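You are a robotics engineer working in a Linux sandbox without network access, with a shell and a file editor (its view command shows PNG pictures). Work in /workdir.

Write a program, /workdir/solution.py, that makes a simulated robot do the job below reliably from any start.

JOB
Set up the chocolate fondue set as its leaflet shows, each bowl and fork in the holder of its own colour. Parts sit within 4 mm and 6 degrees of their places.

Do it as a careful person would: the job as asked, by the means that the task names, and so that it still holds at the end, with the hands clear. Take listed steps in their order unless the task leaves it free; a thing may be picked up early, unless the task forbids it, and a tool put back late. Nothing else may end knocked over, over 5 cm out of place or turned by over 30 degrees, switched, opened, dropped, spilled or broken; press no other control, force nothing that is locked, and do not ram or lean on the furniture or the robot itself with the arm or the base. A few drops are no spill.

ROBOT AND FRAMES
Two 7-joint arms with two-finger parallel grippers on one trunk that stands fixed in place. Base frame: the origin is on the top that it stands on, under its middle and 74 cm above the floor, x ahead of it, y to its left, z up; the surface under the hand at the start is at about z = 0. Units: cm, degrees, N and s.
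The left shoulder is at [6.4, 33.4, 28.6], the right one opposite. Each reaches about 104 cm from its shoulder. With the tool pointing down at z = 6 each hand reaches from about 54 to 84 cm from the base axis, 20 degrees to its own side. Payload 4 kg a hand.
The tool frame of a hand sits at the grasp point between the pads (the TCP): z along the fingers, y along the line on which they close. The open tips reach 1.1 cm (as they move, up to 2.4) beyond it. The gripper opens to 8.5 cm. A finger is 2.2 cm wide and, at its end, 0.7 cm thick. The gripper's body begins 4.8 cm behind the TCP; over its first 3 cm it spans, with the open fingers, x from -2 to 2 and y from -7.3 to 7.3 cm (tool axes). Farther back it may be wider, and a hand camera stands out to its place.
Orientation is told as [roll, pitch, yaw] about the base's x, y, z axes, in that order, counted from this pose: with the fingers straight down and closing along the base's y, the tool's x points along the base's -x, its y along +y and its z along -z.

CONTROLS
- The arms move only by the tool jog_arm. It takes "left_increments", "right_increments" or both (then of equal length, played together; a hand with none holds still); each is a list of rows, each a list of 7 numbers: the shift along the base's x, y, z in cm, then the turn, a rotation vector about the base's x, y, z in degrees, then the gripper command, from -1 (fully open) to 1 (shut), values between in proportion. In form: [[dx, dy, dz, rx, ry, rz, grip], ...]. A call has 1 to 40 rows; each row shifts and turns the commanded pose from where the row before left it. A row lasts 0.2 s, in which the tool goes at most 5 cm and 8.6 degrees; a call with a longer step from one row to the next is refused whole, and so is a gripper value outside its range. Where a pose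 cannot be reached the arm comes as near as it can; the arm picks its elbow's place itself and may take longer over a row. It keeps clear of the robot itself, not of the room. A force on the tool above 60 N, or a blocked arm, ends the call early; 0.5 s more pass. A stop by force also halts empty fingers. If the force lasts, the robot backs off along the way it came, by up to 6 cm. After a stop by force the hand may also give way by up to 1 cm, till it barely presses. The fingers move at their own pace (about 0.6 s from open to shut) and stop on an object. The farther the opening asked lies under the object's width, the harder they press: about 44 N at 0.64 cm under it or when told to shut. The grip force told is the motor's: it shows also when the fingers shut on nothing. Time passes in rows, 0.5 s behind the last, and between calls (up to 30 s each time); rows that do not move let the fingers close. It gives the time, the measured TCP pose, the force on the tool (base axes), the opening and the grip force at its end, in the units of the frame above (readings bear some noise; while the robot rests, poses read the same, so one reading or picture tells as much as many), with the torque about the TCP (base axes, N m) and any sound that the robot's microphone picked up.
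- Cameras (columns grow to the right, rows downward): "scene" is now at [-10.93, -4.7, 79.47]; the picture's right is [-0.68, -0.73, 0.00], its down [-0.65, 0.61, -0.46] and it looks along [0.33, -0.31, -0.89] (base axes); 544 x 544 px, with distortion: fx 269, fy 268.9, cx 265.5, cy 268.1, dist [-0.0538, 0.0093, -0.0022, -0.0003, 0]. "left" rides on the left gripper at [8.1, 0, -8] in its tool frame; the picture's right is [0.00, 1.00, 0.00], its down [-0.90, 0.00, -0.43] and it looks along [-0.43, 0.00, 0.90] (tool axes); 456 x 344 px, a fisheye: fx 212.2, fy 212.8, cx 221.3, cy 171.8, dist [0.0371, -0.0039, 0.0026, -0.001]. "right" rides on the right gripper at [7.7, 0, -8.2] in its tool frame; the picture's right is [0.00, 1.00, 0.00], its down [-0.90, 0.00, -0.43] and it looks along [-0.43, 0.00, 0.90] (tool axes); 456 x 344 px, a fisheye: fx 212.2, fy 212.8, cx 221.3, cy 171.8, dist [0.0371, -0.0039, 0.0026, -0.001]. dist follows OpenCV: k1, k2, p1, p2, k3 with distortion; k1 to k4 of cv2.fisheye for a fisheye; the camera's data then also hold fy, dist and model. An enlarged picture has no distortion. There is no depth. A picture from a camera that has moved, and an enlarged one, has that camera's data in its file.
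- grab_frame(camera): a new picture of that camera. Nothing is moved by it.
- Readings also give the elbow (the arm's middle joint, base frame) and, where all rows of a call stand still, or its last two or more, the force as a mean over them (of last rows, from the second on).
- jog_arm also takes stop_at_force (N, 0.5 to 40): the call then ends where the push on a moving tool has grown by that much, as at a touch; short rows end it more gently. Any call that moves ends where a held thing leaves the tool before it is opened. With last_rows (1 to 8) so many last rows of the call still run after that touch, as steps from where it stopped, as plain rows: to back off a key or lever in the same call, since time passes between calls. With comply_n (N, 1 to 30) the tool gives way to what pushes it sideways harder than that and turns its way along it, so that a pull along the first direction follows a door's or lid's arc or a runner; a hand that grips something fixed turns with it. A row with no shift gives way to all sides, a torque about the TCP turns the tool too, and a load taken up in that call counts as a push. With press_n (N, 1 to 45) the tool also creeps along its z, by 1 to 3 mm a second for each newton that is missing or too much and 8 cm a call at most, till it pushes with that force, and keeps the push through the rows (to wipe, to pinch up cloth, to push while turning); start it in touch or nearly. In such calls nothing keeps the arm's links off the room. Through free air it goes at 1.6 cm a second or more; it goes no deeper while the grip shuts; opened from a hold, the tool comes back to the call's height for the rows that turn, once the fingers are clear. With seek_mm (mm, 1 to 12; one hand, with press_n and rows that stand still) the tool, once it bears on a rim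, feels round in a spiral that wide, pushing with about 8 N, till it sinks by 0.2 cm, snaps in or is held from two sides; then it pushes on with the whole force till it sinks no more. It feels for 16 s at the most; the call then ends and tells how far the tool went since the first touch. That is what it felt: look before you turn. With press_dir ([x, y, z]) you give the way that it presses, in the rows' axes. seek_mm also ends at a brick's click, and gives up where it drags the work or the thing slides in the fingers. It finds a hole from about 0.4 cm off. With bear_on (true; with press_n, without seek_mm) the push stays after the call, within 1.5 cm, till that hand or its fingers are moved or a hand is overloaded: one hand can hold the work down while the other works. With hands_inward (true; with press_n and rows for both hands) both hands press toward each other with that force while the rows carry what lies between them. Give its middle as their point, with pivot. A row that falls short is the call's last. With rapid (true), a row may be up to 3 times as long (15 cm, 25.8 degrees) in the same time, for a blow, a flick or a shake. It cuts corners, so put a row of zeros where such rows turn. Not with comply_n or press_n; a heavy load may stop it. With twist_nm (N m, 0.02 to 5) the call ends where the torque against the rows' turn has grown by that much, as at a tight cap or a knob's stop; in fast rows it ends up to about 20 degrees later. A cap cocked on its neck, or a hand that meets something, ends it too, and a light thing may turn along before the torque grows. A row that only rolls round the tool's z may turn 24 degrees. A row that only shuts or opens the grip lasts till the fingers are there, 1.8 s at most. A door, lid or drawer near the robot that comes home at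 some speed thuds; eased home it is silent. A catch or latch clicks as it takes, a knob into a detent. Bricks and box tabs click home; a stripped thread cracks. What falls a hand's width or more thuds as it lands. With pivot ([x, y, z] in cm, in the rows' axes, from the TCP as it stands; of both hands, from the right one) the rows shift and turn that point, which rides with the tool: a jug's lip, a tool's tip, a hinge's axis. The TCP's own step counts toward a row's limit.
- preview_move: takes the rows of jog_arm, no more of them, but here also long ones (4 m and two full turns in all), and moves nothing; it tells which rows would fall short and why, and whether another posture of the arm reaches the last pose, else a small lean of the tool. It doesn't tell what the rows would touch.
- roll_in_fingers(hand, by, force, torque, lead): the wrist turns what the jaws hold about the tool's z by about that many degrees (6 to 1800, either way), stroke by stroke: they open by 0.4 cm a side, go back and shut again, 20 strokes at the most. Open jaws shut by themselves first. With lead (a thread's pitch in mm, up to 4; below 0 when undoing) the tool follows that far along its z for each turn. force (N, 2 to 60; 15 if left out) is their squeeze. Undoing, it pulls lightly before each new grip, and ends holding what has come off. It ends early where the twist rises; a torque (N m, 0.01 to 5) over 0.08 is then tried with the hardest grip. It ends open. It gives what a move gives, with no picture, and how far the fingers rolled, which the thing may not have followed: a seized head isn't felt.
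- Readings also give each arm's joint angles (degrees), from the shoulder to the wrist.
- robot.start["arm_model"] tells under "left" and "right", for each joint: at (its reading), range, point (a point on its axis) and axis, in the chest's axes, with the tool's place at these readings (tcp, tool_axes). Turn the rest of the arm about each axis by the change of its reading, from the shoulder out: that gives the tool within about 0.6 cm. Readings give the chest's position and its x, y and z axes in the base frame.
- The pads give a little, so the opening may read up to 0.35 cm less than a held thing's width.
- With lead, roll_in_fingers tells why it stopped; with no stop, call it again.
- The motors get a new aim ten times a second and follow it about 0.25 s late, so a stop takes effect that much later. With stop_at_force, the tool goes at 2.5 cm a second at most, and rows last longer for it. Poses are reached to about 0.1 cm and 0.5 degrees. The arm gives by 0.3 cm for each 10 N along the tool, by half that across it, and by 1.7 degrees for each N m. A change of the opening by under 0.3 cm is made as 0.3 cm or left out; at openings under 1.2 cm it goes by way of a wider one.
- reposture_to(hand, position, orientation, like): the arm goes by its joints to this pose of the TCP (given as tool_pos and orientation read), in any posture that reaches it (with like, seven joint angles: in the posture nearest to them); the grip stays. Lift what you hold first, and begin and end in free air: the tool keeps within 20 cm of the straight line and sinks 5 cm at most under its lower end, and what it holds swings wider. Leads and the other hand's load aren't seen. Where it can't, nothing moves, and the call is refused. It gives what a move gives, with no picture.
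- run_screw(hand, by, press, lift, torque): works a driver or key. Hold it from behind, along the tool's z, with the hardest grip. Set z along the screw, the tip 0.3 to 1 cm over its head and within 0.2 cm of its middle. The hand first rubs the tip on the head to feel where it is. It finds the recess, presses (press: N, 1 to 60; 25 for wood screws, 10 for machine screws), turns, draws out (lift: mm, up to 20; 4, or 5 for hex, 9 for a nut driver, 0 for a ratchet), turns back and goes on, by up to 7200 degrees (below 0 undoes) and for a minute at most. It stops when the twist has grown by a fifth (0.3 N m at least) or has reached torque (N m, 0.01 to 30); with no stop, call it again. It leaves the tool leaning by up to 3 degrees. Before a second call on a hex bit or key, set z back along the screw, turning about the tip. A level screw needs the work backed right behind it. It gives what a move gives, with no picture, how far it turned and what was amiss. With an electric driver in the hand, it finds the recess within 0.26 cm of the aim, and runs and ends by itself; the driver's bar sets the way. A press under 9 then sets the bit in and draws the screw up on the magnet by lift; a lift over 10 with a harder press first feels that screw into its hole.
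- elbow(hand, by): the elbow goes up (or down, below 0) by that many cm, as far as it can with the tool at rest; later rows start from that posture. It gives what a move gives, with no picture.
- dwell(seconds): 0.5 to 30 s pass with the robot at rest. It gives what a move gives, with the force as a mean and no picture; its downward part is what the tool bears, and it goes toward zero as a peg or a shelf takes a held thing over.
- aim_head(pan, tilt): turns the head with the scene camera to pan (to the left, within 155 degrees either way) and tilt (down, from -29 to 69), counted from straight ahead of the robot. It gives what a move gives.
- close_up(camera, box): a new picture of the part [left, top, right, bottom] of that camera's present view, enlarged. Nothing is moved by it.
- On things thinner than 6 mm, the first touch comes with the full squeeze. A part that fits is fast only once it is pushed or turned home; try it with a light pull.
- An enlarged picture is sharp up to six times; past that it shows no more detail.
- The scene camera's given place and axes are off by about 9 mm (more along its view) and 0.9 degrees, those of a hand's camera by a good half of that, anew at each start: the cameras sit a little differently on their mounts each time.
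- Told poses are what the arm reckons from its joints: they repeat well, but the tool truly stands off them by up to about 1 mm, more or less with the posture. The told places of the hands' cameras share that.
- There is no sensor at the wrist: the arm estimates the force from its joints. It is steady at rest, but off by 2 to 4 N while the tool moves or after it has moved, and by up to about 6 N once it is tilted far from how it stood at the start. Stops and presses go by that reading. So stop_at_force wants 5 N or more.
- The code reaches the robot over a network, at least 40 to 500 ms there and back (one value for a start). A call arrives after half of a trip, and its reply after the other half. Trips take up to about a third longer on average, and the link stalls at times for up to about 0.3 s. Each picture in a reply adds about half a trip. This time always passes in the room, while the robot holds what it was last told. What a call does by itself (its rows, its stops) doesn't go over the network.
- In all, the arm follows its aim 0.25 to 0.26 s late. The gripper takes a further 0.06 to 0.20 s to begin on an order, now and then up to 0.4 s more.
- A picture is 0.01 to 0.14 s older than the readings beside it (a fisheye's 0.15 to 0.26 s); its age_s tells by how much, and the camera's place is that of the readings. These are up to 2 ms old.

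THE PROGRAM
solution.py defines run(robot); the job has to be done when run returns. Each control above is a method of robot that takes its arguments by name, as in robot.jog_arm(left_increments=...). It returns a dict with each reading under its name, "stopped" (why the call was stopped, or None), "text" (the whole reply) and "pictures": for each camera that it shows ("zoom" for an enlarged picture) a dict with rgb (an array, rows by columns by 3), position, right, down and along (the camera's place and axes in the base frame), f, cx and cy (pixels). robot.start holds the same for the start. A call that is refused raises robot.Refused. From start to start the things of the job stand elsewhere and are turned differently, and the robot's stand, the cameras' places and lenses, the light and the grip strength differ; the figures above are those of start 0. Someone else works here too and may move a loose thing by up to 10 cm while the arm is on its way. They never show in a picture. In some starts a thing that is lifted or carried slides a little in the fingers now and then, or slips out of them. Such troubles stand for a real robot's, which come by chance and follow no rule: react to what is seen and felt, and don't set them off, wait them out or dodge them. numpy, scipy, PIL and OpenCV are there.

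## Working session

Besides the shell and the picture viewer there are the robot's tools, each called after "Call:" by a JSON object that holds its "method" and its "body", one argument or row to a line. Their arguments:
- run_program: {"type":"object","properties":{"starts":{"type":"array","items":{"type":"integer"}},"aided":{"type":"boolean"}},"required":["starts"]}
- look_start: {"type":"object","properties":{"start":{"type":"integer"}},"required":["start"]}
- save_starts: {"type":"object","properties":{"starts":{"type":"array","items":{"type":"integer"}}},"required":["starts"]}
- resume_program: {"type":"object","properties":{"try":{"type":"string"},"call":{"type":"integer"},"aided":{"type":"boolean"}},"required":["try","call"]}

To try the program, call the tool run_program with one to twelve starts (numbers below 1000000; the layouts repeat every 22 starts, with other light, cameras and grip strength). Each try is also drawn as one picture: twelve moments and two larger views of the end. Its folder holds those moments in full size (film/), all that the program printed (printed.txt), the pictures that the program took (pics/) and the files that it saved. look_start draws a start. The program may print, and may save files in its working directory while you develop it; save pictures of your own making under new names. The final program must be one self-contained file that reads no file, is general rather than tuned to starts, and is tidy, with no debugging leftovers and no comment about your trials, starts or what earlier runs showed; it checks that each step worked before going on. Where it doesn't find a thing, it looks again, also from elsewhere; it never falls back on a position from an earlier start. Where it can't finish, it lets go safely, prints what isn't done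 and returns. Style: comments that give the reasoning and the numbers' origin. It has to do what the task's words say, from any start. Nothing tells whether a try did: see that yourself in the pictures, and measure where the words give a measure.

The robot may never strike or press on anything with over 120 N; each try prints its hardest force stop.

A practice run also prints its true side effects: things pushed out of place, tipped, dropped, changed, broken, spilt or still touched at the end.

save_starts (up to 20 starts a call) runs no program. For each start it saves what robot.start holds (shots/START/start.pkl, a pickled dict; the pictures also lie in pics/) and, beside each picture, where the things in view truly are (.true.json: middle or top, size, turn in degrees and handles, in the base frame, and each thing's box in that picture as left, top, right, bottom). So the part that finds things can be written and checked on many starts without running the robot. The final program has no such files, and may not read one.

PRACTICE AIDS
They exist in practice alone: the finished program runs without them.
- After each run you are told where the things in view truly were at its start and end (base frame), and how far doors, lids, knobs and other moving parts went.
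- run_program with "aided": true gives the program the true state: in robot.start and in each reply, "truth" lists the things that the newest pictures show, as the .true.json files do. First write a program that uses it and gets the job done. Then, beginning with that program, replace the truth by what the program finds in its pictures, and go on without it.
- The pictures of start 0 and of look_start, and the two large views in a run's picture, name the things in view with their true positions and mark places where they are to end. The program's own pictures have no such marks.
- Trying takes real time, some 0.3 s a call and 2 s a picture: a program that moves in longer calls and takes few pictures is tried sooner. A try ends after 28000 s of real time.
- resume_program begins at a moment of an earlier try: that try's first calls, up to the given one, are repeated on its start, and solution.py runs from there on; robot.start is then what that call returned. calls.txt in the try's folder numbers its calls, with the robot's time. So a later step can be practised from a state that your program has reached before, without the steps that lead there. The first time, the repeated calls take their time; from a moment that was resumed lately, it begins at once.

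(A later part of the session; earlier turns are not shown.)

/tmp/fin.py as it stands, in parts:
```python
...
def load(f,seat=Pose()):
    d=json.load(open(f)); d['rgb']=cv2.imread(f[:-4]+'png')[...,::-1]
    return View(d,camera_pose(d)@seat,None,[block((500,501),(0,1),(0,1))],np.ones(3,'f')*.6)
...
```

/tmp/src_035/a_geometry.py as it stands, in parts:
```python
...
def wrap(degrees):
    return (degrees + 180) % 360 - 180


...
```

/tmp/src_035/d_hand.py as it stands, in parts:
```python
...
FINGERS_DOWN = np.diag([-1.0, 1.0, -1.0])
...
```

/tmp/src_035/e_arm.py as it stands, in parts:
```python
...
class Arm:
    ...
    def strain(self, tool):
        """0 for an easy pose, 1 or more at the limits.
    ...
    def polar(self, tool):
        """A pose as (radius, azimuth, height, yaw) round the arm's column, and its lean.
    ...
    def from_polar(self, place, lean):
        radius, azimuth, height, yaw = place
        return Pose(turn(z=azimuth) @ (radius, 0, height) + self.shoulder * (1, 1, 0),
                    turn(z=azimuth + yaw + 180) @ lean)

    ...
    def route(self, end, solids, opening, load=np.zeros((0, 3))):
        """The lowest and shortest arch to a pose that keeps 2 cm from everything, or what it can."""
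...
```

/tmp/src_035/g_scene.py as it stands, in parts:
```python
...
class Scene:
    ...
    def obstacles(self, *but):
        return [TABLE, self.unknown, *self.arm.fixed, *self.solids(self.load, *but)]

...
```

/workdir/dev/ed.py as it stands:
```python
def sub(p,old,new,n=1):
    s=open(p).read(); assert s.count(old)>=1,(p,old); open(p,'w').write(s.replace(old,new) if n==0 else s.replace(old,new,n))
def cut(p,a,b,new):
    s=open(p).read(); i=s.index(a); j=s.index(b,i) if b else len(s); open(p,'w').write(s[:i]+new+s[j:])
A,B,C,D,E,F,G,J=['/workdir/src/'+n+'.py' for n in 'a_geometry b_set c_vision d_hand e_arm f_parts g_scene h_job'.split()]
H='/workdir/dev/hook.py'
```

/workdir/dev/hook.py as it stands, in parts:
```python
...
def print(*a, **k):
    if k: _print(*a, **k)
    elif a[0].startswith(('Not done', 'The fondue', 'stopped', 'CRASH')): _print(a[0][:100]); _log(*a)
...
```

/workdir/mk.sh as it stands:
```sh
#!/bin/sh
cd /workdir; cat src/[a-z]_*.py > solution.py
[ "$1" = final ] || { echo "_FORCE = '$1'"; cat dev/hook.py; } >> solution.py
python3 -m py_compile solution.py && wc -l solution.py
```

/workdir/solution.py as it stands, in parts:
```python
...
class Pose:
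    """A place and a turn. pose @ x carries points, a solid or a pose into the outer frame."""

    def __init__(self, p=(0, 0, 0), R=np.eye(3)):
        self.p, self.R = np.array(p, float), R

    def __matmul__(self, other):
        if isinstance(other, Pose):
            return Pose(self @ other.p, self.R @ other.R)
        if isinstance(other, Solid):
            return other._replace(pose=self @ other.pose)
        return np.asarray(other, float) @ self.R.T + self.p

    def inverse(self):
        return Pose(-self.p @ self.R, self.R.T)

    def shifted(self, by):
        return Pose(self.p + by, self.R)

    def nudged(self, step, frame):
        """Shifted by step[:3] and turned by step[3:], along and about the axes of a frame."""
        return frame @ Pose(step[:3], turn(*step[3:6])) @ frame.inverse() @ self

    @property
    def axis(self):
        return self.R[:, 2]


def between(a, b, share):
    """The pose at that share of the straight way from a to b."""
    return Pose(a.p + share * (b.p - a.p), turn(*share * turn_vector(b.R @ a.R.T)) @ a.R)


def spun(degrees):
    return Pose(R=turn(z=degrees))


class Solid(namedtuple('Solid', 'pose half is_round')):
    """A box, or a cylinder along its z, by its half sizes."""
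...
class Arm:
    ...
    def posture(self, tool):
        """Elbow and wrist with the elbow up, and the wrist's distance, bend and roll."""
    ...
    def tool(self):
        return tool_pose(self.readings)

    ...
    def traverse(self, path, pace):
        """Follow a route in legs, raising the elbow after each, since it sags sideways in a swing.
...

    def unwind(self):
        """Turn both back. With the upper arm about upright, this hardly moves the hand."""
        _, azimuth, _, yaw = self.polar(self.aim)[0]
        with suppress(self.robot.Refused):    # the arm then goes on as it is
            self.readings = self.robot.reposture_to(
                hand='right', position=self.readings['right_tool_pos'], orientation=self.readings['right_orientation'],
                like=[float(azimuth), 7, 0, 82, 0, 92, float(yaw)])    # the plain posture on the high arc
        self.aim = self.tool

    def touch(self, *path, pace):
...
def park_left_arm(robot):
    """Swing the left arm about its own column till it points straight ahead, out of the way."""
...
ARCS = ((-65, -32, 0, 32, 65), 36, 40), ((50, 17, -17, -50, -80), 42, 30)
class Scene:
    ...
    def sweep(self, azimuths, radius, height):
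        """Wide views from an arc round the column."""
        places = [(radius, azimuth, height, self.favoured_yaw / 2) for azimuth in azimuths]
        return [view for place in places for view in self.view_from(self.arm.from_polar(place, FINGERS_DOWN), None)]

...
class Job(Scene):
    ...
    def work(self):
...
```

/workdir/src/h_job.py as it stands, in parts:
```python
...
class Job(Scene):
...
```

```bash
cd /workdir; sed -n 1,104p src/g_scene.py; sed -n 335,400p src/h_job.py; grep -n "^ARCS" -B3 -A3 src/*.py; grep -n "def fixed_solids" -A16 src/*.py; python3 - <<'E'
import sys; sys.path.insert(0,'dev')
from lib import *
s=pickle.load(open('shots/93/start.pkl','rb'))
print(s['text'][:1500])
for k in s:
    if k not in('pictures','text','arm_model','truth'): print(k,s[k])
E
```

```text
# ------------------------------------------------------------------------- knowing where things are

TABLE = block((-50, 100), (-150, 100), (-5, 0))
WORK_AREA = (-8, 50), (-92, 14)    # the right arm's share of the table, in x and y
# Azimuths, radius and height of the hand on two arcs round its column, from which it sees all that.
ARCS = ((-65, -32, 0, 32, 65), 36, 40), ((50, 17, -17, -50, -80), 42, 30)


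class Scene:
    """The things of the set, and the moves and looks that find and measure them."""

    def __init__(self, robot):
        self.arm, self.parts = Arm(robot), leaflet_steps()
        self.board, self.leaflet = Thing('board', BOARD), Thing('leaflet', LEAFLET)
        self.rack = Thing('rack', rack_shape())
        self.things = [self.board, self.leaflet, self.rack, *self.parts]
        # Room that unknown things may fill: at first the whole table, as high as the forks stand.
        self.unknown = block((-5, 50), (-95, 20), (0, 17))
        self.inner_table, self.favoured_yaw = None, 0
        self.load = self.grip = self.held = None    # the part in the hand, how it was taken, how it sits now

    def solids(self, *but):
        return [solid for thing in self.things if thing not in but for solid in thing.solids]

    def obstacles(self, *but):
        return [TABLE, self.unknown, *self.arm.fixed, *self.solids(self.load, *but)]

    # ---- moving about

    def awkwardness(self, tools, opening, solids):
        """What speaks against the hand being at these poses: strain and tight gaps. inf rules out."""
        strain = max(self.arm.strain(tool) for tool in tools)
        if strain >= 1 or any(abs(self.arm.polar(tool)[0][3]) > 155 for tool in tools):
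            return np.inf
        room = gaps(np.vstack([self.arm.body(tool, opening) for tool in tools]), solids, 2.0)
        # The table is known exactly, so coming near it costs nothing.
        return np.inf if room.min() < 0.1 else 3 * strain ** 2 + ((2.0 - room[1:]) ** 4).sum() / 4

    def travel(self, end):
        arm = self.arm
        if self.load:
            return arm.traverse(arm.route(end, self.obstacles(), self.grip.width, self.held @ self.load.skin), 2.0)
        if arm.is_wound:
            _, radius, height = ARCS[0]
            aloft = arm.from_polar((radius, np.clip(arm.polar(arm.aim)[0][1], -45, 45), height, 0), FINGERS_DOWN)
            with suppress(Setback):    # a wound arm may fall short of it
                arm.traverse(arm.route(aloft, self.obstacles(), arm.opening), 3.5)
            if arm.aim.p[2] > height - 10:
                arm.unwind()
        arm.traverse(arm.route(end, self.obstacles(), arm.opening), 3.5)

    def view_from(self, tool, region):
        """A list with the view from a pose, empty if the hand cannot get there."""
        with suppress(Setback):
            self.travel(tool)
            return self.arm.look(region)
        return []

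    def views_of(self, target, distance, yaws, region=None):
        """Look at a point from that far, as near as may be to each of the yaws (see Arm.polar)."""
        mount, solids, views = self.arm.told_mount, self.obstacles(), []
        ahead = mount @ (distance * unit(np.array([0, -0.15, 1])))    # above the fingers in the picture
        azimuth = heading(target - self.arm.shoulder)
        for yaw in yaws:
            best = np.inf, None
            for change, tilt in grid(span(180, 15), span(30, 10)):
                R = leaning(azimuth + 180 + yaw + change, tilt)
                tool = Pose(target - R @ ahead, R)
                eye = (tool @ mount).p
                # A thing in the line of sight or a like earlier view makes a place worth less.
                cost = abs(change) / 60 + abs(tilt) / 40 + sum(np.linalg.norm(eye - v.camera.p) < 8 for v in views)
                in_front = tool.p[0] > self.arm.shoulder[0]
                if cost < best[0] and in_front and all(solid.entry(eye, target) > 1 for solid in self.arm.fixed):
                    cost += 2 * any(solid.entry(eye, target) < 1 - 3 / distance for solid in solids)
                    best = cheapest(best, (cost + self.awkwardness([tool], FULL_OPENING, solids), tool))
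            if best[1]:
                views += self.view_from(best[1], region)
        return views

    def sweep(self, azimuths, radius, height):
        """Wide views from an arc round the column."""
        places = [(radius, azimuth, height, self.favoured_yaw / 2) for azimuth in azimuths]
        return [view for place in places for view in self.view_from(self.arm.from_polar(place, FINGERS_DOWN), None)]

    # ---- finding

    def room_at(self, places, *but):
        """How far each place is from the nearest thing."""
        room = np.full(len(places), np.inf)
        for solid in self.solids(*but) + self.arm.fixed:
            room = np.minimum(room, solid.distance(places))
        return room

    def riders(self, thing):
        """The parts that stand in the rack or on the board, with their poses there."""
        poses = [(part, part.slot if thing is self.rack else part.rest) for part in self.parts]
        return [(part, pose) for part, pose in poses if pose and thing in (self.rack, self.board)]

    def set_pose(self, thing, pose):
        thing.pose = pose
        for part, local in self.riders(thing):
            part.pose = pose @ local

    def find_standing(self, thing, views, area=WORK_AREA):

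    # ---- the whole

    def settle(self, part, lost=False):
        """Get a part onto its seat from wherever it is; False if every attempt failed."""
        for attempt, (self.favoured_yaw, self.most_slant) in enumerate(ATTEMPTS):
            try:
                if attempt or lost:
                    self.free_hand(part)
                    self.find_again(part, may_stand=attempt < 2)
                if not self.check_seat(part):
                    self.take(part)
                    self.put(part)
                return True
            except (Setback, self.arm.robot.Refused) as setback:
                print(f'{part.name}: {setback}')
        self.free_hand(part)
        return False

    def inspect(self):
        """Look the finished set over; returns the parts that are not seen on their seats.

        The others are hidden under the pot and the lid, which would not sit right without them.
        """
        whole = np.vstack([thing.bounds(1.0) for thing in (self.board, *self.parts)])
        views = self.views_of(self.board.pose @ (8 * UP), 34, (-70, 0, 70), whole)
        self.measure_board(views)
        exposed = [part for part in self.parts if part.name.endswith(('bowl', 'lid', 'fork'))]
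        return [part for part in exposed if self.measure(part, views, IN_SEAT) < SEEN or not self.check_seat(part)]

    def work(self):
        for _ in range(3):
            try:
                self.survey()
                break
            except Setback as setback:
                print(f'survey: {setback}')
        else:
            return
        # The leaflet's order binds, so the work ends at a part that cannot be seated.
        if all(self.settle(part) for part in self.parts):
            for part in self.inspect():
                self.settle(part, lost=True)


def run(robot):
    job = Job(robot)
    try:
        park_left_arm(robot)
        job.work()
    except (Setback, robot.Refused) as reason:
        print(f'stopped: {reason}')
    missing = [part.name for part in job.parts if not part.rest]
    print('Not done: ' + ', '.join(missing) if missing else 'The fondue set is set up.')
src/g_scene.py-3-TABLE = block((-50, 100), (-150, 100), (-5, 0))
src/g_scene.py-4-WORK_AREA = (-8, 50), (-92, 14)    # the right arm's share of the table, in x and y
src/g_scene.py-5-# Azimuths, radius and height of the hand on two arcs round its column, from which it sees all that.
src/g_scene.py:6:ARCS = ((-65, -32, 0, 32, 65), 36, 40), ((50, 17, -17, -50, -80), 42, 30)
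src/g_scene.py-7-
src/g_scene.py-8-
src/g_scene.py-9-class Scene:
src/d_hand.py:43:def fixed_solids(shoulder):
src/d_hand.py-44-    """The arm's own column and shoulder, and the mast of the scene camera."""
src/d_hand.py-45-    x, y, z = shoulder
src/d_hand.py-46-    return [drum(4.7, 0, z - 8, x, y), drum(6.0, z - 8, z + 6, x, y),
src/d_hand.py-47-            drum(5.2, 0, 6), block((-5, 7.5), (-4, 4), (3, 12)), bar((3, 0, 8), (-9, 0, 78), 4.0)]
src/d_hand.py-48-
src/d_hand.py-49-
src/d_hand.py-50-def camera_pose(picture):
src/d_hand.py-51-    u, _, v = np.linalg.svd(np.array([picture['right'], picture['down'], picture['along']], float).T)
src/d_hand.py-52-    return Pose(picture['position'], u @ v)
src/d_hand.py-53-
src/d_hand.py-54-
src/d_hand.py-55-def tool_pose(readings, hand='right'):
src/d_hand.py-56-    R = Rotation.from_euler('xyz', readings[hand + '_orientation'], degrees=True).as_matrix()
src/d_hand.py-57-    return Pose(readings[hand + '_tool_pos'], R @ FINGERS_DOWN)
src/d_hand.py-58-
src/d_hand.py-59-
t: 0.0
left_tool_pos: [53.67, -8.67, 26.04]
left_orientation: [-0.1, -0.1, -0.1]
left_wrist_force: [0.0, 0.0, 0.0]
left_moment: [0.0, 0.0, 0.0]
left_grip_width: 8.53
left_finger_force: 0.2
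left_joint angles: [44.8, 49.1, 11.8, 39.7, -8.9, 91.7, 142.8]
left_elbow: [29.0, 10.9, 55.99]
right_tool_pos: [37.43, -39.4, 32.44]
right_orientation: [0.0, 0.0, -0.1]
right_wrist_force: [0.0, 0.0, 0.0]
right_moment: [0.0, 0.0, 0.0]
right_grip_width: 8.53
right_finger_force: 0.1
right_joint angles: [104.6, -42.9, 66.6, 102.8, 38.9, 95.8, 139.5]
right_elbow: [14.0, -60.08, 59.82]
chest position: [-0.0, 0.0, 28.6]
chest axes: [[1.0, -0.0002, 0.0], [0.0002, 1.0, 0.0], [0.0, 0.0, 1.0]]
head pan, tilt: [-38.8, 59.0]
stopped None
t 0.0
left_tool_pos [53.67, -8.67, 26.04]
left_orientation [-0.1, -0.1, -0.1]
left_wrist_force [0.0, 0.0, 0.0]
left_moment [0.0, 0.0, 0.0]
left_grip_width 8.53
left_finger_force 0.2
left_joint angles [44.8, 49.1, 11.8, 39.7, -8.9, 91.7, 142.8]
left_elbow [29.0, 10.9, 55.99]
right_tool_pos [37.43, -39.4, 32.44]
right_orientation [0.0, 0.0, -0.1]
right_wrist_force [0.0, 0.0, 0.0]
right_moment [0.0, 0.0, 0.0]
right_grip_width 8.53
right_finger_force 0.1
right_joint angles [104.6, -42.9, 66.6, 102.8, 38.9, 95.8, 139.5]
right_elbow [14.0, -60.08, 59.82]
chest position [-0.0, 0.0, 28.6]
chest axes [[1.0, -0.0002, 0.0], [0.0002, 1.0, 0.0], [0.0, 0.0, 1.0]]
head pan, tilt [-38.8, 59.0]
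```

Call:
{"method": "save_starts", "body": {
  "starts": [90,91,92,94,95,97,98,99,100,101,102,103,104,105,106,107,108,109,110,111]
}}

```text
shots/90: start.pkl, pics/000_scene.true.json, pics/000_right.true.json, pics/000_left.true.json
shots/91: start.pkl, pics/000_scene.true.json, pics/000_right.true.json, pics/000_left.true.json
shots/92: start.pkl, pics/000_scene.true.json, pics/000_right.true.json, pics/000_left.true.json
shots/94: start.pkl, pics/000_scene.true.json, pics/000_right.true.json, pics/000_left.true.json
shots/95: start.pkl, pics/000_scene.true.json, pics/000_right.true.json, pics/000_left.true.json
shots/97: start.pkl, pics/000_scene.true.json, pics/000_right.true.json, pics/000_left.true.json
shots/98: start.pkl, pics/000_scene.true.json, pics/000_right.true.json, pics/000_left.true.json
shots/99: start.pkl, pics/000_scene.true.json, pics/000_right.true.json, pics/000_left.true.json
shots/100: start.pkl, pics/000_scene.true.json, pics/000_right.true.json, pics/000_left.true.json
shots/101: start.pkl, pics/000_scene.true.json, pics/000_right.true.json, pics/000_left.true.json
shots/102: start.pkl, pics/000_scene.true.json, pics/000_right.true.json, pics/000_left.true.json
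shots/103: start.pkl, pics/000_scene.true.json, pics/000_right.true.json, pics/000_left.true.json
shots/104: start.pkl, pics/000_scene.true.json, pics/000_right.true.json, pics/000_left.true.json
shots/105: start.pkl, pics/000_scene.true.json, pics/000_right.true.json, pics/000_left.true.json
shots/106: start.pkl, pics/000_scene.true.json, pics/000_right.true.json, pics/000_left.true.json
shots/107: start.pkl, pics/000_scene.true.json, pics/000_right.true.json, pics/000_left.true.json
shots/108: start.pkl, pics/000_scene.true.json, pics/000_right.true.json, pics/000_left.true.json
shots/109: start.pkl, pics/000_scene.true.json, pics/000_right.true.json, pics/000_left.true.json
shots/110: start.pkl, pics/000_scene.true.json, pics/000_right.true.json, pics/000_left.true.json
shots/111: start.pkl, pics/000_scene.true.json, pics/000_right.true.json, pics/000_left.true.json
```

```bash
cd /workdir; python3 - <<'E'
import sys,os; sys.path.insert(0,'dev')
from lib import *
class R:
    class Refused(Exception): pass
for n in sorted(map(int,os.listdir('shots'))):
    s=pickle.load(open(f'shots/{n}/start.pkl','rb'))
    r=R(); r.start=s
    j=Job(r); a=j.arm
    end=a.from_polar((36,-65,40,0),FINGERS_DOWN)
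    t=time.time()
    pol=a.polar(a.aim)[0]; roll=s['right_joint angles'][6]
    un=roll+wrap(pol[3]-roll)
    ok='skip'
    if abs(un)<=180:
      try: ok=len(a.route(end,j.obstacles(),a.opening))
      except Setback: ok='FAIL'
    print(n,n%22,s['right_tool_pos'],s['right_joint angles'],'yaw',round(un),'strain',round(a.strain(a.aim),2),ok,'| L',s['left_tool_pos'],s['left_joint angles'],round(time.time()-t,1))
E
```

```text
0 0 [36.6, -45.75, 37.46] [-1.1, 2.0, 22.9, 92.2, -0.8, 86.0, -156.0] yaw -157 strain 1.35 16 | L [45.15, -8.84, 29.54] [42.6, 38.4, -9.5, 54.1, 5.9, 87.8, 129.7] 0.0
1 1 [42.73, -45.91, 29.81] [27.1, 17.7, 62.1, 96.0, -16.1, 76.1, -142.2] yaw -161 strain 1.45 16 | L [54.07, -5.37, 28.67] [39.7, 45.6, 3.7, 41.3, -2.7, 93.1, 142.8] 0.0
2 2 [41.94, -46.65, 32.41] [22.5, 13.9, 55.6, 92.9, -11.6, 79.3, -145.5] yaw -159 strain 1.41 16 | L [54.3, -1.97, 28.4] [28.5, 43.4, -18.9, 48.3, 12.8, 89.9, 137.6] 0.0
3 3 [36.3, -51.11, 34.01] [-3.8, 5.8, 30.8, 94.9, -3.0, 80.1, -145.0] yaw -149 strain 1.12 16 | L [45.88, -2.95, 36.85] [44.4, 32.2, 5.4, 51.2, -2.9, 96.7, 139.9] 0.0
4 4 [40.47, -47.9, 38.0] [8.1, 9.0, 38.5, 84.9, -5.6, 88.1, -149.8] yaw -157 strain 1.33 16 | L [54.38, -0.54, 31.3] [30.3, 41.4, -11.3, 45.5, 7.4, 93.6, 141.5] 0.0
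5 5 [42.04, -46.44, 37.53] [26.7, 13.9, 62.2, 84.7, -12.4, 88.8, -144.8] yaw -159 strain 1.41 16 | L [54.36, -2.42, 28.47] [32.7, 43.1, -8.9, 47.3, 6.1, 90.0, 140.9] 0.0
6 6 [40.13, -48.2, 28.2] [14.9, 13.1, 48.5, 100.5, -10.2, 71.1, -143.8] yaw -156 strain 1.32 16 | L [46.0, -0.35, 39.01] [40.0, 29.9, 0.7, 51.1, -0.4, 99.0, 140.6] 0.0
7 7 [39.39, -48.07, 29.95] [7.1, 9.7, 37.6, 99.1, -6.1, 73.3, -148.2] yaw -156 strain 1.31 16 | L [45.94, -1.82, 39.01] [41.8, 31.5, 2.1, 48.5, -1.2, 100.0, 139.8] 0.0
8 8 [38.0, -51.62, 35.41] [-1.6, 8.2, 34.0, 90.1, -4.6, 83.1, -144.1] yaw -150 strain 1.14 16 | L [45.33, -7.58, 33.24] [-114.8, -44.5, -120.2, 48.9, 141.7, -101.6, -23.4] 0.0
9 9 [39.36, -48.73, 34.33] [3.3, 8.3, 34.0, 92.0, -4.8, 81.2, -148.9] yaw -155 strain 1.28 16 | L [45.98, -0.1, 39.03] [36.5, 29.9, -6.4, 51.4, 3.2, 98.8, 138.5] 0.0
10 10 [43.08, -45.63, 34.42] [23.6, 14.4, 55.5, 88.7, -11.8, 83.1, -147.4] yaw -161 strain 1.46 16 | L [45.64, -4.99, 38.18] [45.4, 34.8, 4.4, 44.2, -2.6, 101.1, 137.7] 0.0
11 11 [39.54, -42.53, 32.97] [52.1, 21.0, 93.3, 98.1, -21.2, 83.7, -136.1] yaw -164 strain 1.55 16 | L [54.32, -1.67, 29.15] [32.2, 42.2, -8.5, 47.7, 5.7, 90.5, 141.5] 0.0
12 12 [48.73, -60.53, 28.08] [-15.5, 29.9, 29.9, 74.3, -14.7, 79.6, -135.2] yaw -147 strain 1.06 16 | L [45.88, -2.49, 38.94] [36.6, 32.9, -11.6, 46.9, 6.4, 100.8, 134.7] 0.0
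13 13 [43.63, -45.09, 34.89] [24.8, 15.0, 56.5, 87.4, -12.4, 84.1, -147.5] yaw -162 strain 1.48 16 | L [45.45, -6.99, 39.04] [46.7, 37.7, 4.2, 37.2, -2.7, 105.1, 135.9] 0.0
14 14 [41.87, -61.26, 33.58] [-21.2, 20.6, 25.9, 77.2, -8.9, 84.0, -133.5] yaw -142 strain 0.91 16 | L [54.04, -6.16, 30.69] [40.2, 46.9, 3.9, 35.1, -2.8, 97.9, 141.9] 0.0
15 15 [39.97, -48.39, 29.8] [13.6, 11.6, 46.7, 98.5, -8.9, 73.5, -145.1] yaw -156 strain 1.3 16 | L [54.11, -4.44, 30.49] [34.6, 45.4, -9.7, 39.2, 6.9, 95.8, 139.3] 0.0
16 16 [41.78, -46.76, 28.87] [23.8, 16.2, 58.5, 98.2, -14.4, 73.7, -142.2] yaw -159 strain 1.4 16 | L [45.54, -6.09, 38.51] [43.4, 36.6, -3.2, 40.5, 1.9, 103.0, 134.5] 0.0
17 17 [37.37, -49.99, 33.27] [-1.6, 6.6, 30.8, 95.5, -3.5, 78.8, -147.0] yaw -152 strain 1.19 16 | L [45.41, -6.97, 37.6] [45.7, 37.0, 1.1, 41.2, -0.7, 101.8, 135.1] 0.0
18 18 [40.06, -42.22, 35.31] [52.3, 21.2, 94.2, 93.8, -21.2, 88.0, -137.0] yaw -165 strain 1.57 16 | L [53.88, -7.11, 28.97] [35.2, 48.7, -15.7, 36.2, 11.8, 96.1, 135.5] 0.0
19 19 [46.73, -51.62, 34.73] [7.5, 22.5, 49.8, 77.7, -17.0, 87.4, -139.2] yaw -155 strain 1.3 16 | L [45.85, -2.97, 39.02] [36.5, 33.6, -13.1, 45.7, 7.3, 101.3, 134.0] 0.0
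90 2 [16.83, -66.26, 33.12] [-51.6, 5.5, 23.0, 96.6, -2.2, 78.3, -105.1] yaw -108 strain 0 16 | L [45.25, -8.18, 29.09] [48.7, 37.2, 5.3, 56.5, -3.2, 86.3, 135.8] 0.0
91 3 [41.9, -62.94, 29.81] [-33.3, 22.3, 9.9, 80.2, -3.8, 77.7, -136.7] yaw -140 strain 0.87 16 | L [45.75, -5.06, 38.93] [46.9, 35.2, 8.6, 42.1, -5.1, 102.8, 139.0] 0.0
92 4 [46.59, -48.23, 32.31] [14.0, 21.1, 50.8, 84.3, -16.5, 82.3, -142.8] yaw -159 strain 1.41 16 | L [53.68, -8.56, 26.0] [33.7, 51.1, -24.4, 38.5, 18.7, 92.9, 131.4] 0.0
93 5 [37.43, -39.4, 32.44] [104.6, -42.9, 66.6, 102.8, 38.9, 95.8, 139.5] yaw 191 strain 1.67 skip | L [53.67, -8.67, 26.04] [44.8, 49.1, 11.8, 39.7, -8.9, 91.7, 142.8] 0.0
94 6 [41.71, -59.57, 33.93] [-16.5, 19.3, 29.7, 79.0, -9.5, 84.1, -134.2] yaw -143 strain 0.95 16 | L [36.94, -7.31, 34.74] [41.1, 29.0, -21.0, 62.4, 10.1, 90.2, 120.3] 0.0
95 7 [40.19, -47.62, 37.89] [12.8, 8.7, 43.5, 85.8, -5.9, 87.8, -149.5] yaw -157 strain 1.34 16 | L [45.78, -4.42, 39.01] [44.3, 34.4, 3.2, 43.3, -1.9, 102.2, 137.8] 0.0
97 9 [42.3, -62.22, 31.44] [-23.6, 22.3, 23.6, 78.6, -8.8, 81.0, -133.1] yaw -141 strain 0.89 16 | L [45.94, -0.9, 37.28] [34.5, 30.7, -11.8, 53.6, 6.0, 96.1, 136.0] 0.0
98 10 [35.54, -55.27, 37.73] [-23.3, 7.4, 16.5, 85.7, -2.1, 87.1, -140.3] yaw -143 strain 0.94 16 | L [53.93, -6.55, 29.55] [40.6, 47.2, 3.9, 36.8, -2.8, 96.2, 141.7] 0.0
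99 11 [21.05, -78.14, 29.81] [-46.3, 26.3, 40.6, 79.3, -17.0, 80.5, -93.2] yaw -108 strain 0 16 | L [45.94, -1.94, 38.37] [35.9, 32.1, -11.5, 49.3, 6.2, 99.0, 135.3] 0.0
100 12 [37.47, -57.07, 37.4] [-22.9, 11.2, 18.7, 82.0, -3.6, 87.4, -138.5] yaw -143 strain 0.93 16 | L [45.61, -5.89, 36.39] [34.6, 37.4, -24.9, 45.8, 15.0, 99.1, 127.5] 0.0
101 13 [41.5, -46.96, 36.89] [23.2, 12.3, 57.1, 86.2, -10.4, 87.0, -146.0] yaw -158 strain 1.38 16 | L [53.7, -8.25, 30.22] [36.9, 50.7, -16.0, 29.8, 12.5, 100.4, 135.1] 0.0
102 14 [41.0, -53.6, 37.33] [-4.3, 13.5, 35.1, 80.7, -7.7, 88.1, -141.1] yaw -150 strain 1.13 16 | L [53.54, -9.09, 29.64] [36.8, 51.8, -20.2, 29.2, 16.1, 100.3, 133.5] 0.0
103 15 [41.98, -46.53, 38.91] [26.8, 13.8, 62.8, 82.3, -12.3, 91.2, -144.9] yaw -159 strain 1.41 16 | L [45.93, -1.46, 39.0] [35.8, 31.7, -10.9, 48.7, 5.8, 100.0, 136.0] 0.0
104 16 [42.05, -46.49, 38.6] [26.2, 13.6, 61.7, 82.8, -12.0, 90.5, -145.4] yaw -159 strain 1.41 16 | L [45.36, -7.87, 36.55] [41.6, 38.4, -11.9, 41.5, 7.5, 100.5, 130.3] 0.0
105 17 [35.22, -51.9, 35.51] [-10.5, 4.6, 25.0, 93.2, -2.0, 82.5, -144.3] yaw -147 strain 1.06 16 | L [45.94, -1.78, 35.98] [30.3, 32.7, -22.6, 54.4, 12.0, 94.9, 131.4] 0.0
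106 18 [37.93, -45.35, 35.83] [0.8, 3.8, 24.2, 93.4, -1.6, 83.2, -156.5] yaw -159 strain 1.4 16 | L [45.63, -5.73, 39.02] [45.5, 36.2, 3.7, 40.2, -2.2, 103.7, 136.9] 0.0
107 19 [41.91, -46.7, 33.52] [18.7, 12.5, 50.1, 91.1, -9.6, 80.8, -147.8] yaw -159 strain 1.41 16 | L [45.27, -8.16, 32.52] [47.0, 37.1, 1.8, 50.4, -1.1, 92.4, 134.4] 0.0
108 20 [42.44, -45.63, 28.27] [14.2, 14.0, 42.4, 98.3, -9.9, 71.5, -149.5] yaw -161 strain 1.45 16 | L [45.91, -2.15, 39.0] [41.7, 31.9, 1.2, 47.7, -0.6, 100.4, 139.2] 0.0
109 21 [43.92, -56.87, 29.27] [-12.3, 20.9, 28.9, 85.4, -10.2, 76.3, -138.0] yaw -148 strain 1.09 16 | L [54.34, -1.23, 28.02] [30.0, 42.1, -12.7, 50.4, 8.5, 88.2, 140.2] 0.0
110 0 [38.15, -49.82, 34.46] [0.3, 7.2, 32.6, 92.8, -4.0, 81.1, -147.3] yaw -152 strain 1.21 16 | L [45.37, -7.64, 37.63] [41.4, 38.4, -12.3, 39.5, 7.7, 102.4, 130.6] 0.0
111 1 [46.7, -48.59, 30.58] [11.4, 21.5, 47.4, 86.2, -15.9, 79.3, -143.1] yaw -159 strain 1.4 16 | L [45.53, -6.63, 39.0] [45.9, 37.3, 2.7, 38.1, -1.7, 104.6, 135.8] 0.0
```

```bash
cd /workdir; python3 - <<'E'
import pickle
s=pickle.load(open('shots/93/start.pkl','rb'))
print(s['arm_model']['right'])
E
ls runs/038_start75 | head; head -12 runs/038_start75/calls.txt; grep -n "def heading" -A4 src/*.py; grep -n "def wrap" -A4 src/*.py; grep -n "^ATTEMPTS" -B3 -A2 src/*.py; nproc
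```

```text
{'at': [104.56, -42.93, 66.61, 102.79, 38.94, 95.79, 139.5], 'range': [[-175.0, 175.0], [-126.0, 126.0], [-175.0, 175.0], [2.0, 145.0], [-175.0, 175.0], [-117.0, 117.0], [-175.0, 175.0]], 'point': [[6.0, -33.0, -12.83], [6.52, -32.86, 0.0], [10.74, -46.57, 15.41], [13.99, -60.09, 31.21], [29.42, -46.29, 33.73], [37.43, -39.44, 34.8], [37.43, -39.42, 18.06]], 'axis': [[0.0, 0.0, 1.0], [-0.9679, -0.2514, 0.0], [-0.1713, 0.6592, -0.7322], [-0.5533, 0.5506, 0.6251], [-0.7571, -0.6453, -0.1016], [-0.6487, 0.7611, -0.0003], [-0.0007, -0.0003, 1.0]], 'slides': [False, False, False, False, False, False, False], 'tcp': [37.44, -39.42, 3.85], 'tool_axes': [[-1.0, 0.0009, -0.0007], [0.0009, 1.0, 0.0003], [0.0007, 0.0003, -1.0]]}
calls.txt
film
film.png
pics
printed.txt
solution.py
1 3.2 s jog_arm
2 7.6 s jog_arm
3 9.0 s dwell
4 9.1 s close_up
5 11.6 s jog_arm
6 13.0 s dwell
7 13.1 s close_up
8 15.6 s jog_arm
9 17.0 s dwell
10 17.1 s close_up
11 19.6 s jog_arm
12 21.0 s dwell
src/a_geometry.py:60:def heading(v):
src/a_geometry.py-61-    return np.degrees(np.arctan2(v[1], v[0]))
src/a_geometry.py-62-
src/a_geometry.py-63-
src/a_geometry.py-64-def angle_between(a, b):
src/a_geometry.py:68:def wrap(degrees):
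src/a_geometry.py-69-    return (degrees + 180) % 360 - 180
src/a_geometry.py-70-
src/a_geometry.py-71-
src/a_geometry.py-72-def swing(a, b):
src/h_job.py-6-OFFERS = (0, 0), (0, 0), (0.25, 0), (-0.25, 0), (0, 0.2), (0, -0.2), (0.45, 0), (-0.45, 0)
src/h_job.py-7-# For each attempt at a part: the hand's favoured yaw, so that a setback is not met the same way again,
src/h_job.py-8-# and the most it may slant at the goal. From 75 degrees on, the camera sees little of the board.
src/h_job.py:9:ATTEMPTS = (0, 75), (0, 75), (70, 75), (-70, 75), (0, 95), (120, 75), (-120, 95), (0, 75), (0, 95)
src/h_job.py-10-
src/h_job.py-11-
2
```

```bash
cd /workdir; cp -r src /tmp/src_038; python3 - <<'E'
import sys; sys.path.insert(0,'dev')
from ed import *
sub(E,'''    def unwind(self):
        """Turn both back. With the upper arm about upright, this hardly moves the hand."""
        _, azimuth, _, yaw = self.polar(self.aim)[0]
        with suppress(self.robot.Refused):    # the arm then goes on as it is
            self.readings = self.robot.reposture_to(
                hand='right', position=self.readings['right_tool_pos'], orientation=self.readings['right_orientation'],
                like=[float(azimuth), 7, 0, 82, 0, 92, float(yaw)])    # the plain posture on the high arc
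        self.aim = self.tool
''','''    @property
    def is_contorted(self):
        """With the fingers down, the last joint reads the yaw, give or take 30 degrees of the elbow's swivel."""
        return abs(self.readings['right_joint angles'][6] - self.polar(self.aim)[0][3]) > 45

    def unwind(self, tool):
        """Go by the joints to a high pose, in the plain posture: upper arm upright, elbow up, wrist unturned."""
        _, azimuth, _, yaw = self.polar(tool)[0]
        orientation = Rotation.from_matrix(tool.R @ FINGERS_DOWN.T).as_euler('xyz', degrees=True)
        with suppress(self.robot.Refused):    # the arm then goes on as it is
            self.readings = self.robot.reposture_to(
                hand='right', position=tool.p.tolist(), orientation=orientation.tolist(),
                like=[float(azimuth), 7, 0, 82, 0, 92, float(yaw)])
        self.aim = self.tool
''')
sub(G,'''                arm.unwind()
        arm.traverse(arm.route(end, self.obstacles(), arm.opening), 3.5)
''','''                arm.unwind(arm.tool)
        arm.traverse(arm.route(end, self.obstacles(), arm.opening), 3.5)

    def straighten_arm(self):
        """Routes assume the plain posture. The hand starts in free air, where it can safely change to it."""
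        azimuths, radius, height = ARCS[0]
        for azimuth in sorted(azimuths, key=abs):
            if self.arm.is_contorted:
                self.arm.unwind(self.arm.from_polar((radius, azimuth, height, 0), FINGERS_DOWN))
''')
sub(J,'''    def work(self):
        for _ in range(3):
''','''    def work(self):
        self.straighten_arm()
        for _ in range(3):
''')
E
grep -n "unwind" src/*.py dev/hook*.py 2>/dev/null; awk 'length>120' src/*.py; ./mk.sh final; diff /tmp/final_038.py solution.py | wc -l
python3 - <<'E'
import sys,os; sys.path.insert(0,'dev')
from lib import *
class R:
    class Refused(Exception): pass
    def reposture_to(s,**k): print(n,k); raise s.Refused()
for n in sorted(map(int,os.listdir('shots'))):
    s=pickle.load(open(f'shots/{n}/start.pkl','rb'))
    r=R(); r.start=s
    j=Job(r); j.straighten_arm()
    if n in (0,93):
        print('same pose:',s['right_tool_pos'],s['right_orientation']); j.arm.unwind(j.arm.tool)
E
ls -ld --time-style=full-iso runs/03[789]_*/ | awk '{print $7,$9}'
```

```text
src/e_arm.py:167:    def unwind(self, tool):
src/g_scene.py:49:                arm.unwind(arm.tool)
src/g_scene.py:57:                self.arm.unwind(self.arm.from_polar((radius, azimuth, height, 0), FINGERS_DOWN))
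dev/hook.py:129:_wrap(Arm, 'unwind', lambda s, r, t: _log('  UNWOUND', s.readings['right_joint angles'], s.readings['text'][-200:]))
1819 solution.py
34
same pose: [36.6, -45.75, 37.46] [0.0, 0.0, 0.0]
0 {'hand': 'right', 'position': [36.6, -45.75, 37.46], 'orientation': [0.0, 0.0, 0.0], 'like': [-22.597266734472264, 7, 0, 82, 0, 92, -157.40273326552773]}
93 {'hand': 'right', 'position': [42.0, -33.0, 40.0], 'orientation': [0.0, 0.0, 180.0], 'like': [0.0, 7, 0, 82, 0, 92, 0.0]}
93 {'hand': 'right', 'position': [36.529731461631336, -52.07709351239538, 40.0], 'orientation': [0.0, 0.0, 148.0], 'like': [-32.0, 7, 0, 82, 0, 92, 0.0]}
93 {'hand': 'right', 'position': [36.529731461631336, -13.922906487604624, 40.0], 'orientation': [0.0, 0.0, -148.0], 'like': [31.999999999999993, 7, 0, 82, 0, 92, 0.0]}
93 {'hand': 'right', 'position': [21.214257422665177, -65.62708033331938, 39.99999999999999], 'orientation': [0.0, 0.0, 115.0], 'like': [-64.99999999999999, 7, 0, 82, 0, 92, 0.0]}
93 {'hand': 'right', 'position': [21.214257422665177, -0.37291966668060894, 39.99999999999999], 'orientation': [0.0, 0.0, -114.99999999999997], 'like': [65.0, 7, 0, 82, 0, 92, 0.0]}
same pose: [37.43, -39.4, 32.44] [0.0, 0.0, -0.1]
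93 {'hand': 'right', 'position': [37.43, -39.4, 32.44], 'orientation': [0.0, 0.0, -0.1], 'like': [-11.509617353842826, 7, 0, 82, 0, 92, -168.59038264615717]}
07:56:04.702329373 runs/037_start24/
07:59:06.942337060 runs/037_start26/
07:58:06.954334530 runs/037_start29/
08:06:40.674356197 runs/037_start41/
08:34:04.406425527 runs/038_start75/
08:37:37.002434494 runs/038_start76/
08:35:43.970429727 runs/038_start77/
08:35:43.482429706 runs/038_start79/
08:36:12.162430916 runs/038_start80/
08:35:40.370429575 runs/038_start81/
08:35:45.206429779 runs/038_start82/
08:37:00.390432950 runs/038_start83/
08:36:06.926430695 runs/038_start84/
08:36:44.882432296 runs/038_start86/
08:34:04.014425511 runs/038_start87/
08:57:45.194485454 runs/039_start88/
08:59:04.622488804 runs/039_start89/
08:41:15.046443691 runs/039_start93/
08:56:41.686482775 runs/039_start96/
```

```bash
cd /workdir; cp solution.py /tmp/final_040.py; cat >> solution.py <<'E'


def run(robot):
    job = Job(robot)
    park_left_arm(robot)
    job.straighten_arm()
    print(job.arm.readings['text'])
    for azimuth in ARCS[0][0]:
        views = job.sweep([azimuth], *ARCS[0][1:])
        print(azimuth, len(views), job.arm.readings['right_joint angles'], job.arm.readings['right_elbow'])
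E
```

```text
(no output)
```

Call:
{"method": "run_program", "body": {
  "starts": [93],
  "aided": true
}}

```text
start 93: the program ran to its end; ended at 35 s after 17 calls; force stops 0; side effects: none; picture: runs/042_start93/film.png
truly, at the start (base frame, cm): fondue board middle [25.0, -31.5, 3.8], turned 90.0 degrees; burner cup middle [32.3, -50.2, 1.1], turned 88.0 degrees; tea light middle [23.5, -48.9, 0.8], turned 117.0 degrees; stand leg middle [17.0, -7.8, 4.6], turned 85.0 degrees; stand leg middle [17.5, -2.8, 4.6], turned 85.0 degrees; stand leg middle [17.9, 2.2, 4.6], turned 85.0 degrees; pot ring middle [20.9, -61.4, 0.9], turned 90.0 degrees; fondue pot middle [7.1, -55.1, 3.3], turned -3.0 degrees; fondue pot lid middle [39.4, -65.4, 1.8], turned 169.0 degrees; green dip bowl middle [6.7, -23.6, 1.6], turned 107.0 degrees; green fondue fork middle [12.5, -4.6, 8.5], turned 85.0 degrees; yellow dip bowl middle [41.0, -24.4, 1.6], turned -18.0 degrees; yellow fondue fork middle [13.0, 0.0, 8.5], turned 85.0 degrees; red dip bowl middle [33.2, -9.3, 1.6], turned -83.0 degrees; red fondue fork middle [13.4, 4.5, 8.5], turned 85.0 degrees; blue dip bowl middle [29.4, 1.5, 1.6], turned -136.0 degrees
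truly, at the end (base frame, cm): fondue board middle [25.0, -31.5, 3.8], turned 90.0 degrees; burner cup middle [32.3, -50.2, 1.1], turned 88.0 degrees; tea light middle [23.5, -48.9, 0.8], turned 117.0 degrees; stand leg middle [17.0, -7.8, 4.6], turned 85.0 degrees; stand leg middle [17.5, -2.8, 4.6], turned 85.0 degrees; stand leg middle [17.9, 2.2, 4.6], turned 85.0 degrees; pot ring middle [20.9, -61.4, 0.9], turned 90.0 degrees; fondue pot middle [7.1, -55.1, 3.3], turned -3.0 degrees; fondue pot lid middle [39.4, -65.4, 1.8], turned 169.0 degrees; green dip bowl middle [6.7, -23.6, 1.6], turned 107.0 degrees; green fondue fork middle [12.5, -4.6, 8.5], turned 85.0 degrees; yellow dip bowl middle [41.0, -24.4, 1.6], turned -18.0 degrees; yellow fondue fork middle [13.0, 0.0, 8.5], turned 85.0 degrees; red dip bowl middle [33.2, -9.3, 1.6], turned -83.0 degrees; red fondue fork middle [13.4, 4.5, 8.5], turned 85.0 degrees; blue dip bowl middle [29.4, 1.5, 1.6], turned -136.0 degrees
t: 10.9
left_tool_pos: [69.33, 33.07, 26.02]
left_orientation: [0.0, -0.1, 40.9]
left_wrist_force: [-0.4, 0.2, -0.8]
left_moment: [-0.06, -0.07, 0.02]
left_grip_width: 8.53
left_finger_force: 0.1
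left_joint angles: [5.8, 49.4, 18.9, 39.7, -14.2, 92.3, 145.3]
left_elbow: [38.01, 30.31, 55.81]
right_tool_pos: [42.0, -33.01, 40.04]
right_orientation: [0.1, -0.1, 179.9]
right_wrist_force: [-0.1, 0.2, 1.6]
right_moment: [-0.04, -0.01, -0.09]
right_grip_width: 8.53
right_finger_force: 0.0
right_joint angles: [4.7, 6.1, 5.6, 82.8, -0.5, 91.1, 0.7]
right_elbow: [10.6, -33.2, 70.4]
chest position: [-0.0, 0.0, 28.6]
chest axes: [[1.0, 0.0, 0.0], [0.0, 1.0, 0.0], [0.0, 0.0, 1.0]]
head pan, tilt: [-38.8, 59.0]
-65 1 [-33.5, 6.2, 36.8, 83.9, -3.9, 91.0, 5.3] [9.8, -36.3, 70.38]
-32 1 [-14.4, 5.8, 20.4, 83.5, -2.1, 90.9, 2.7] [10.19, -34.71, 70.41]
0 1 [3.7, 6.1, 4.6, 82.9, -0.6, 91.0, 0.7] [10.5, -33.21, 70.39]
32 1 [22.1, 6.6, -11.3, 82.6, 1.4, 90.9, -1.1] [10.62, -31.72, 70.39]
65 1 [41.7, 7.9, -27.3, 81.9, 3.6, 91.2, -3.7] [10.49, -29.8, 70.29]
```

```bash
cd /workdir; cp /tmp/final_040.py solution.py; tail -5 solution.py
```

```text
        job.work()
    except (Setback, robot.Refused) as reason:
        print(f'stopped: {reason}')
    missing = [part.name for part in job.parts if not part.rest]
    print('Not done: ' + ', '.join(missing) if missing else 'The fondue set is set up.')
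```

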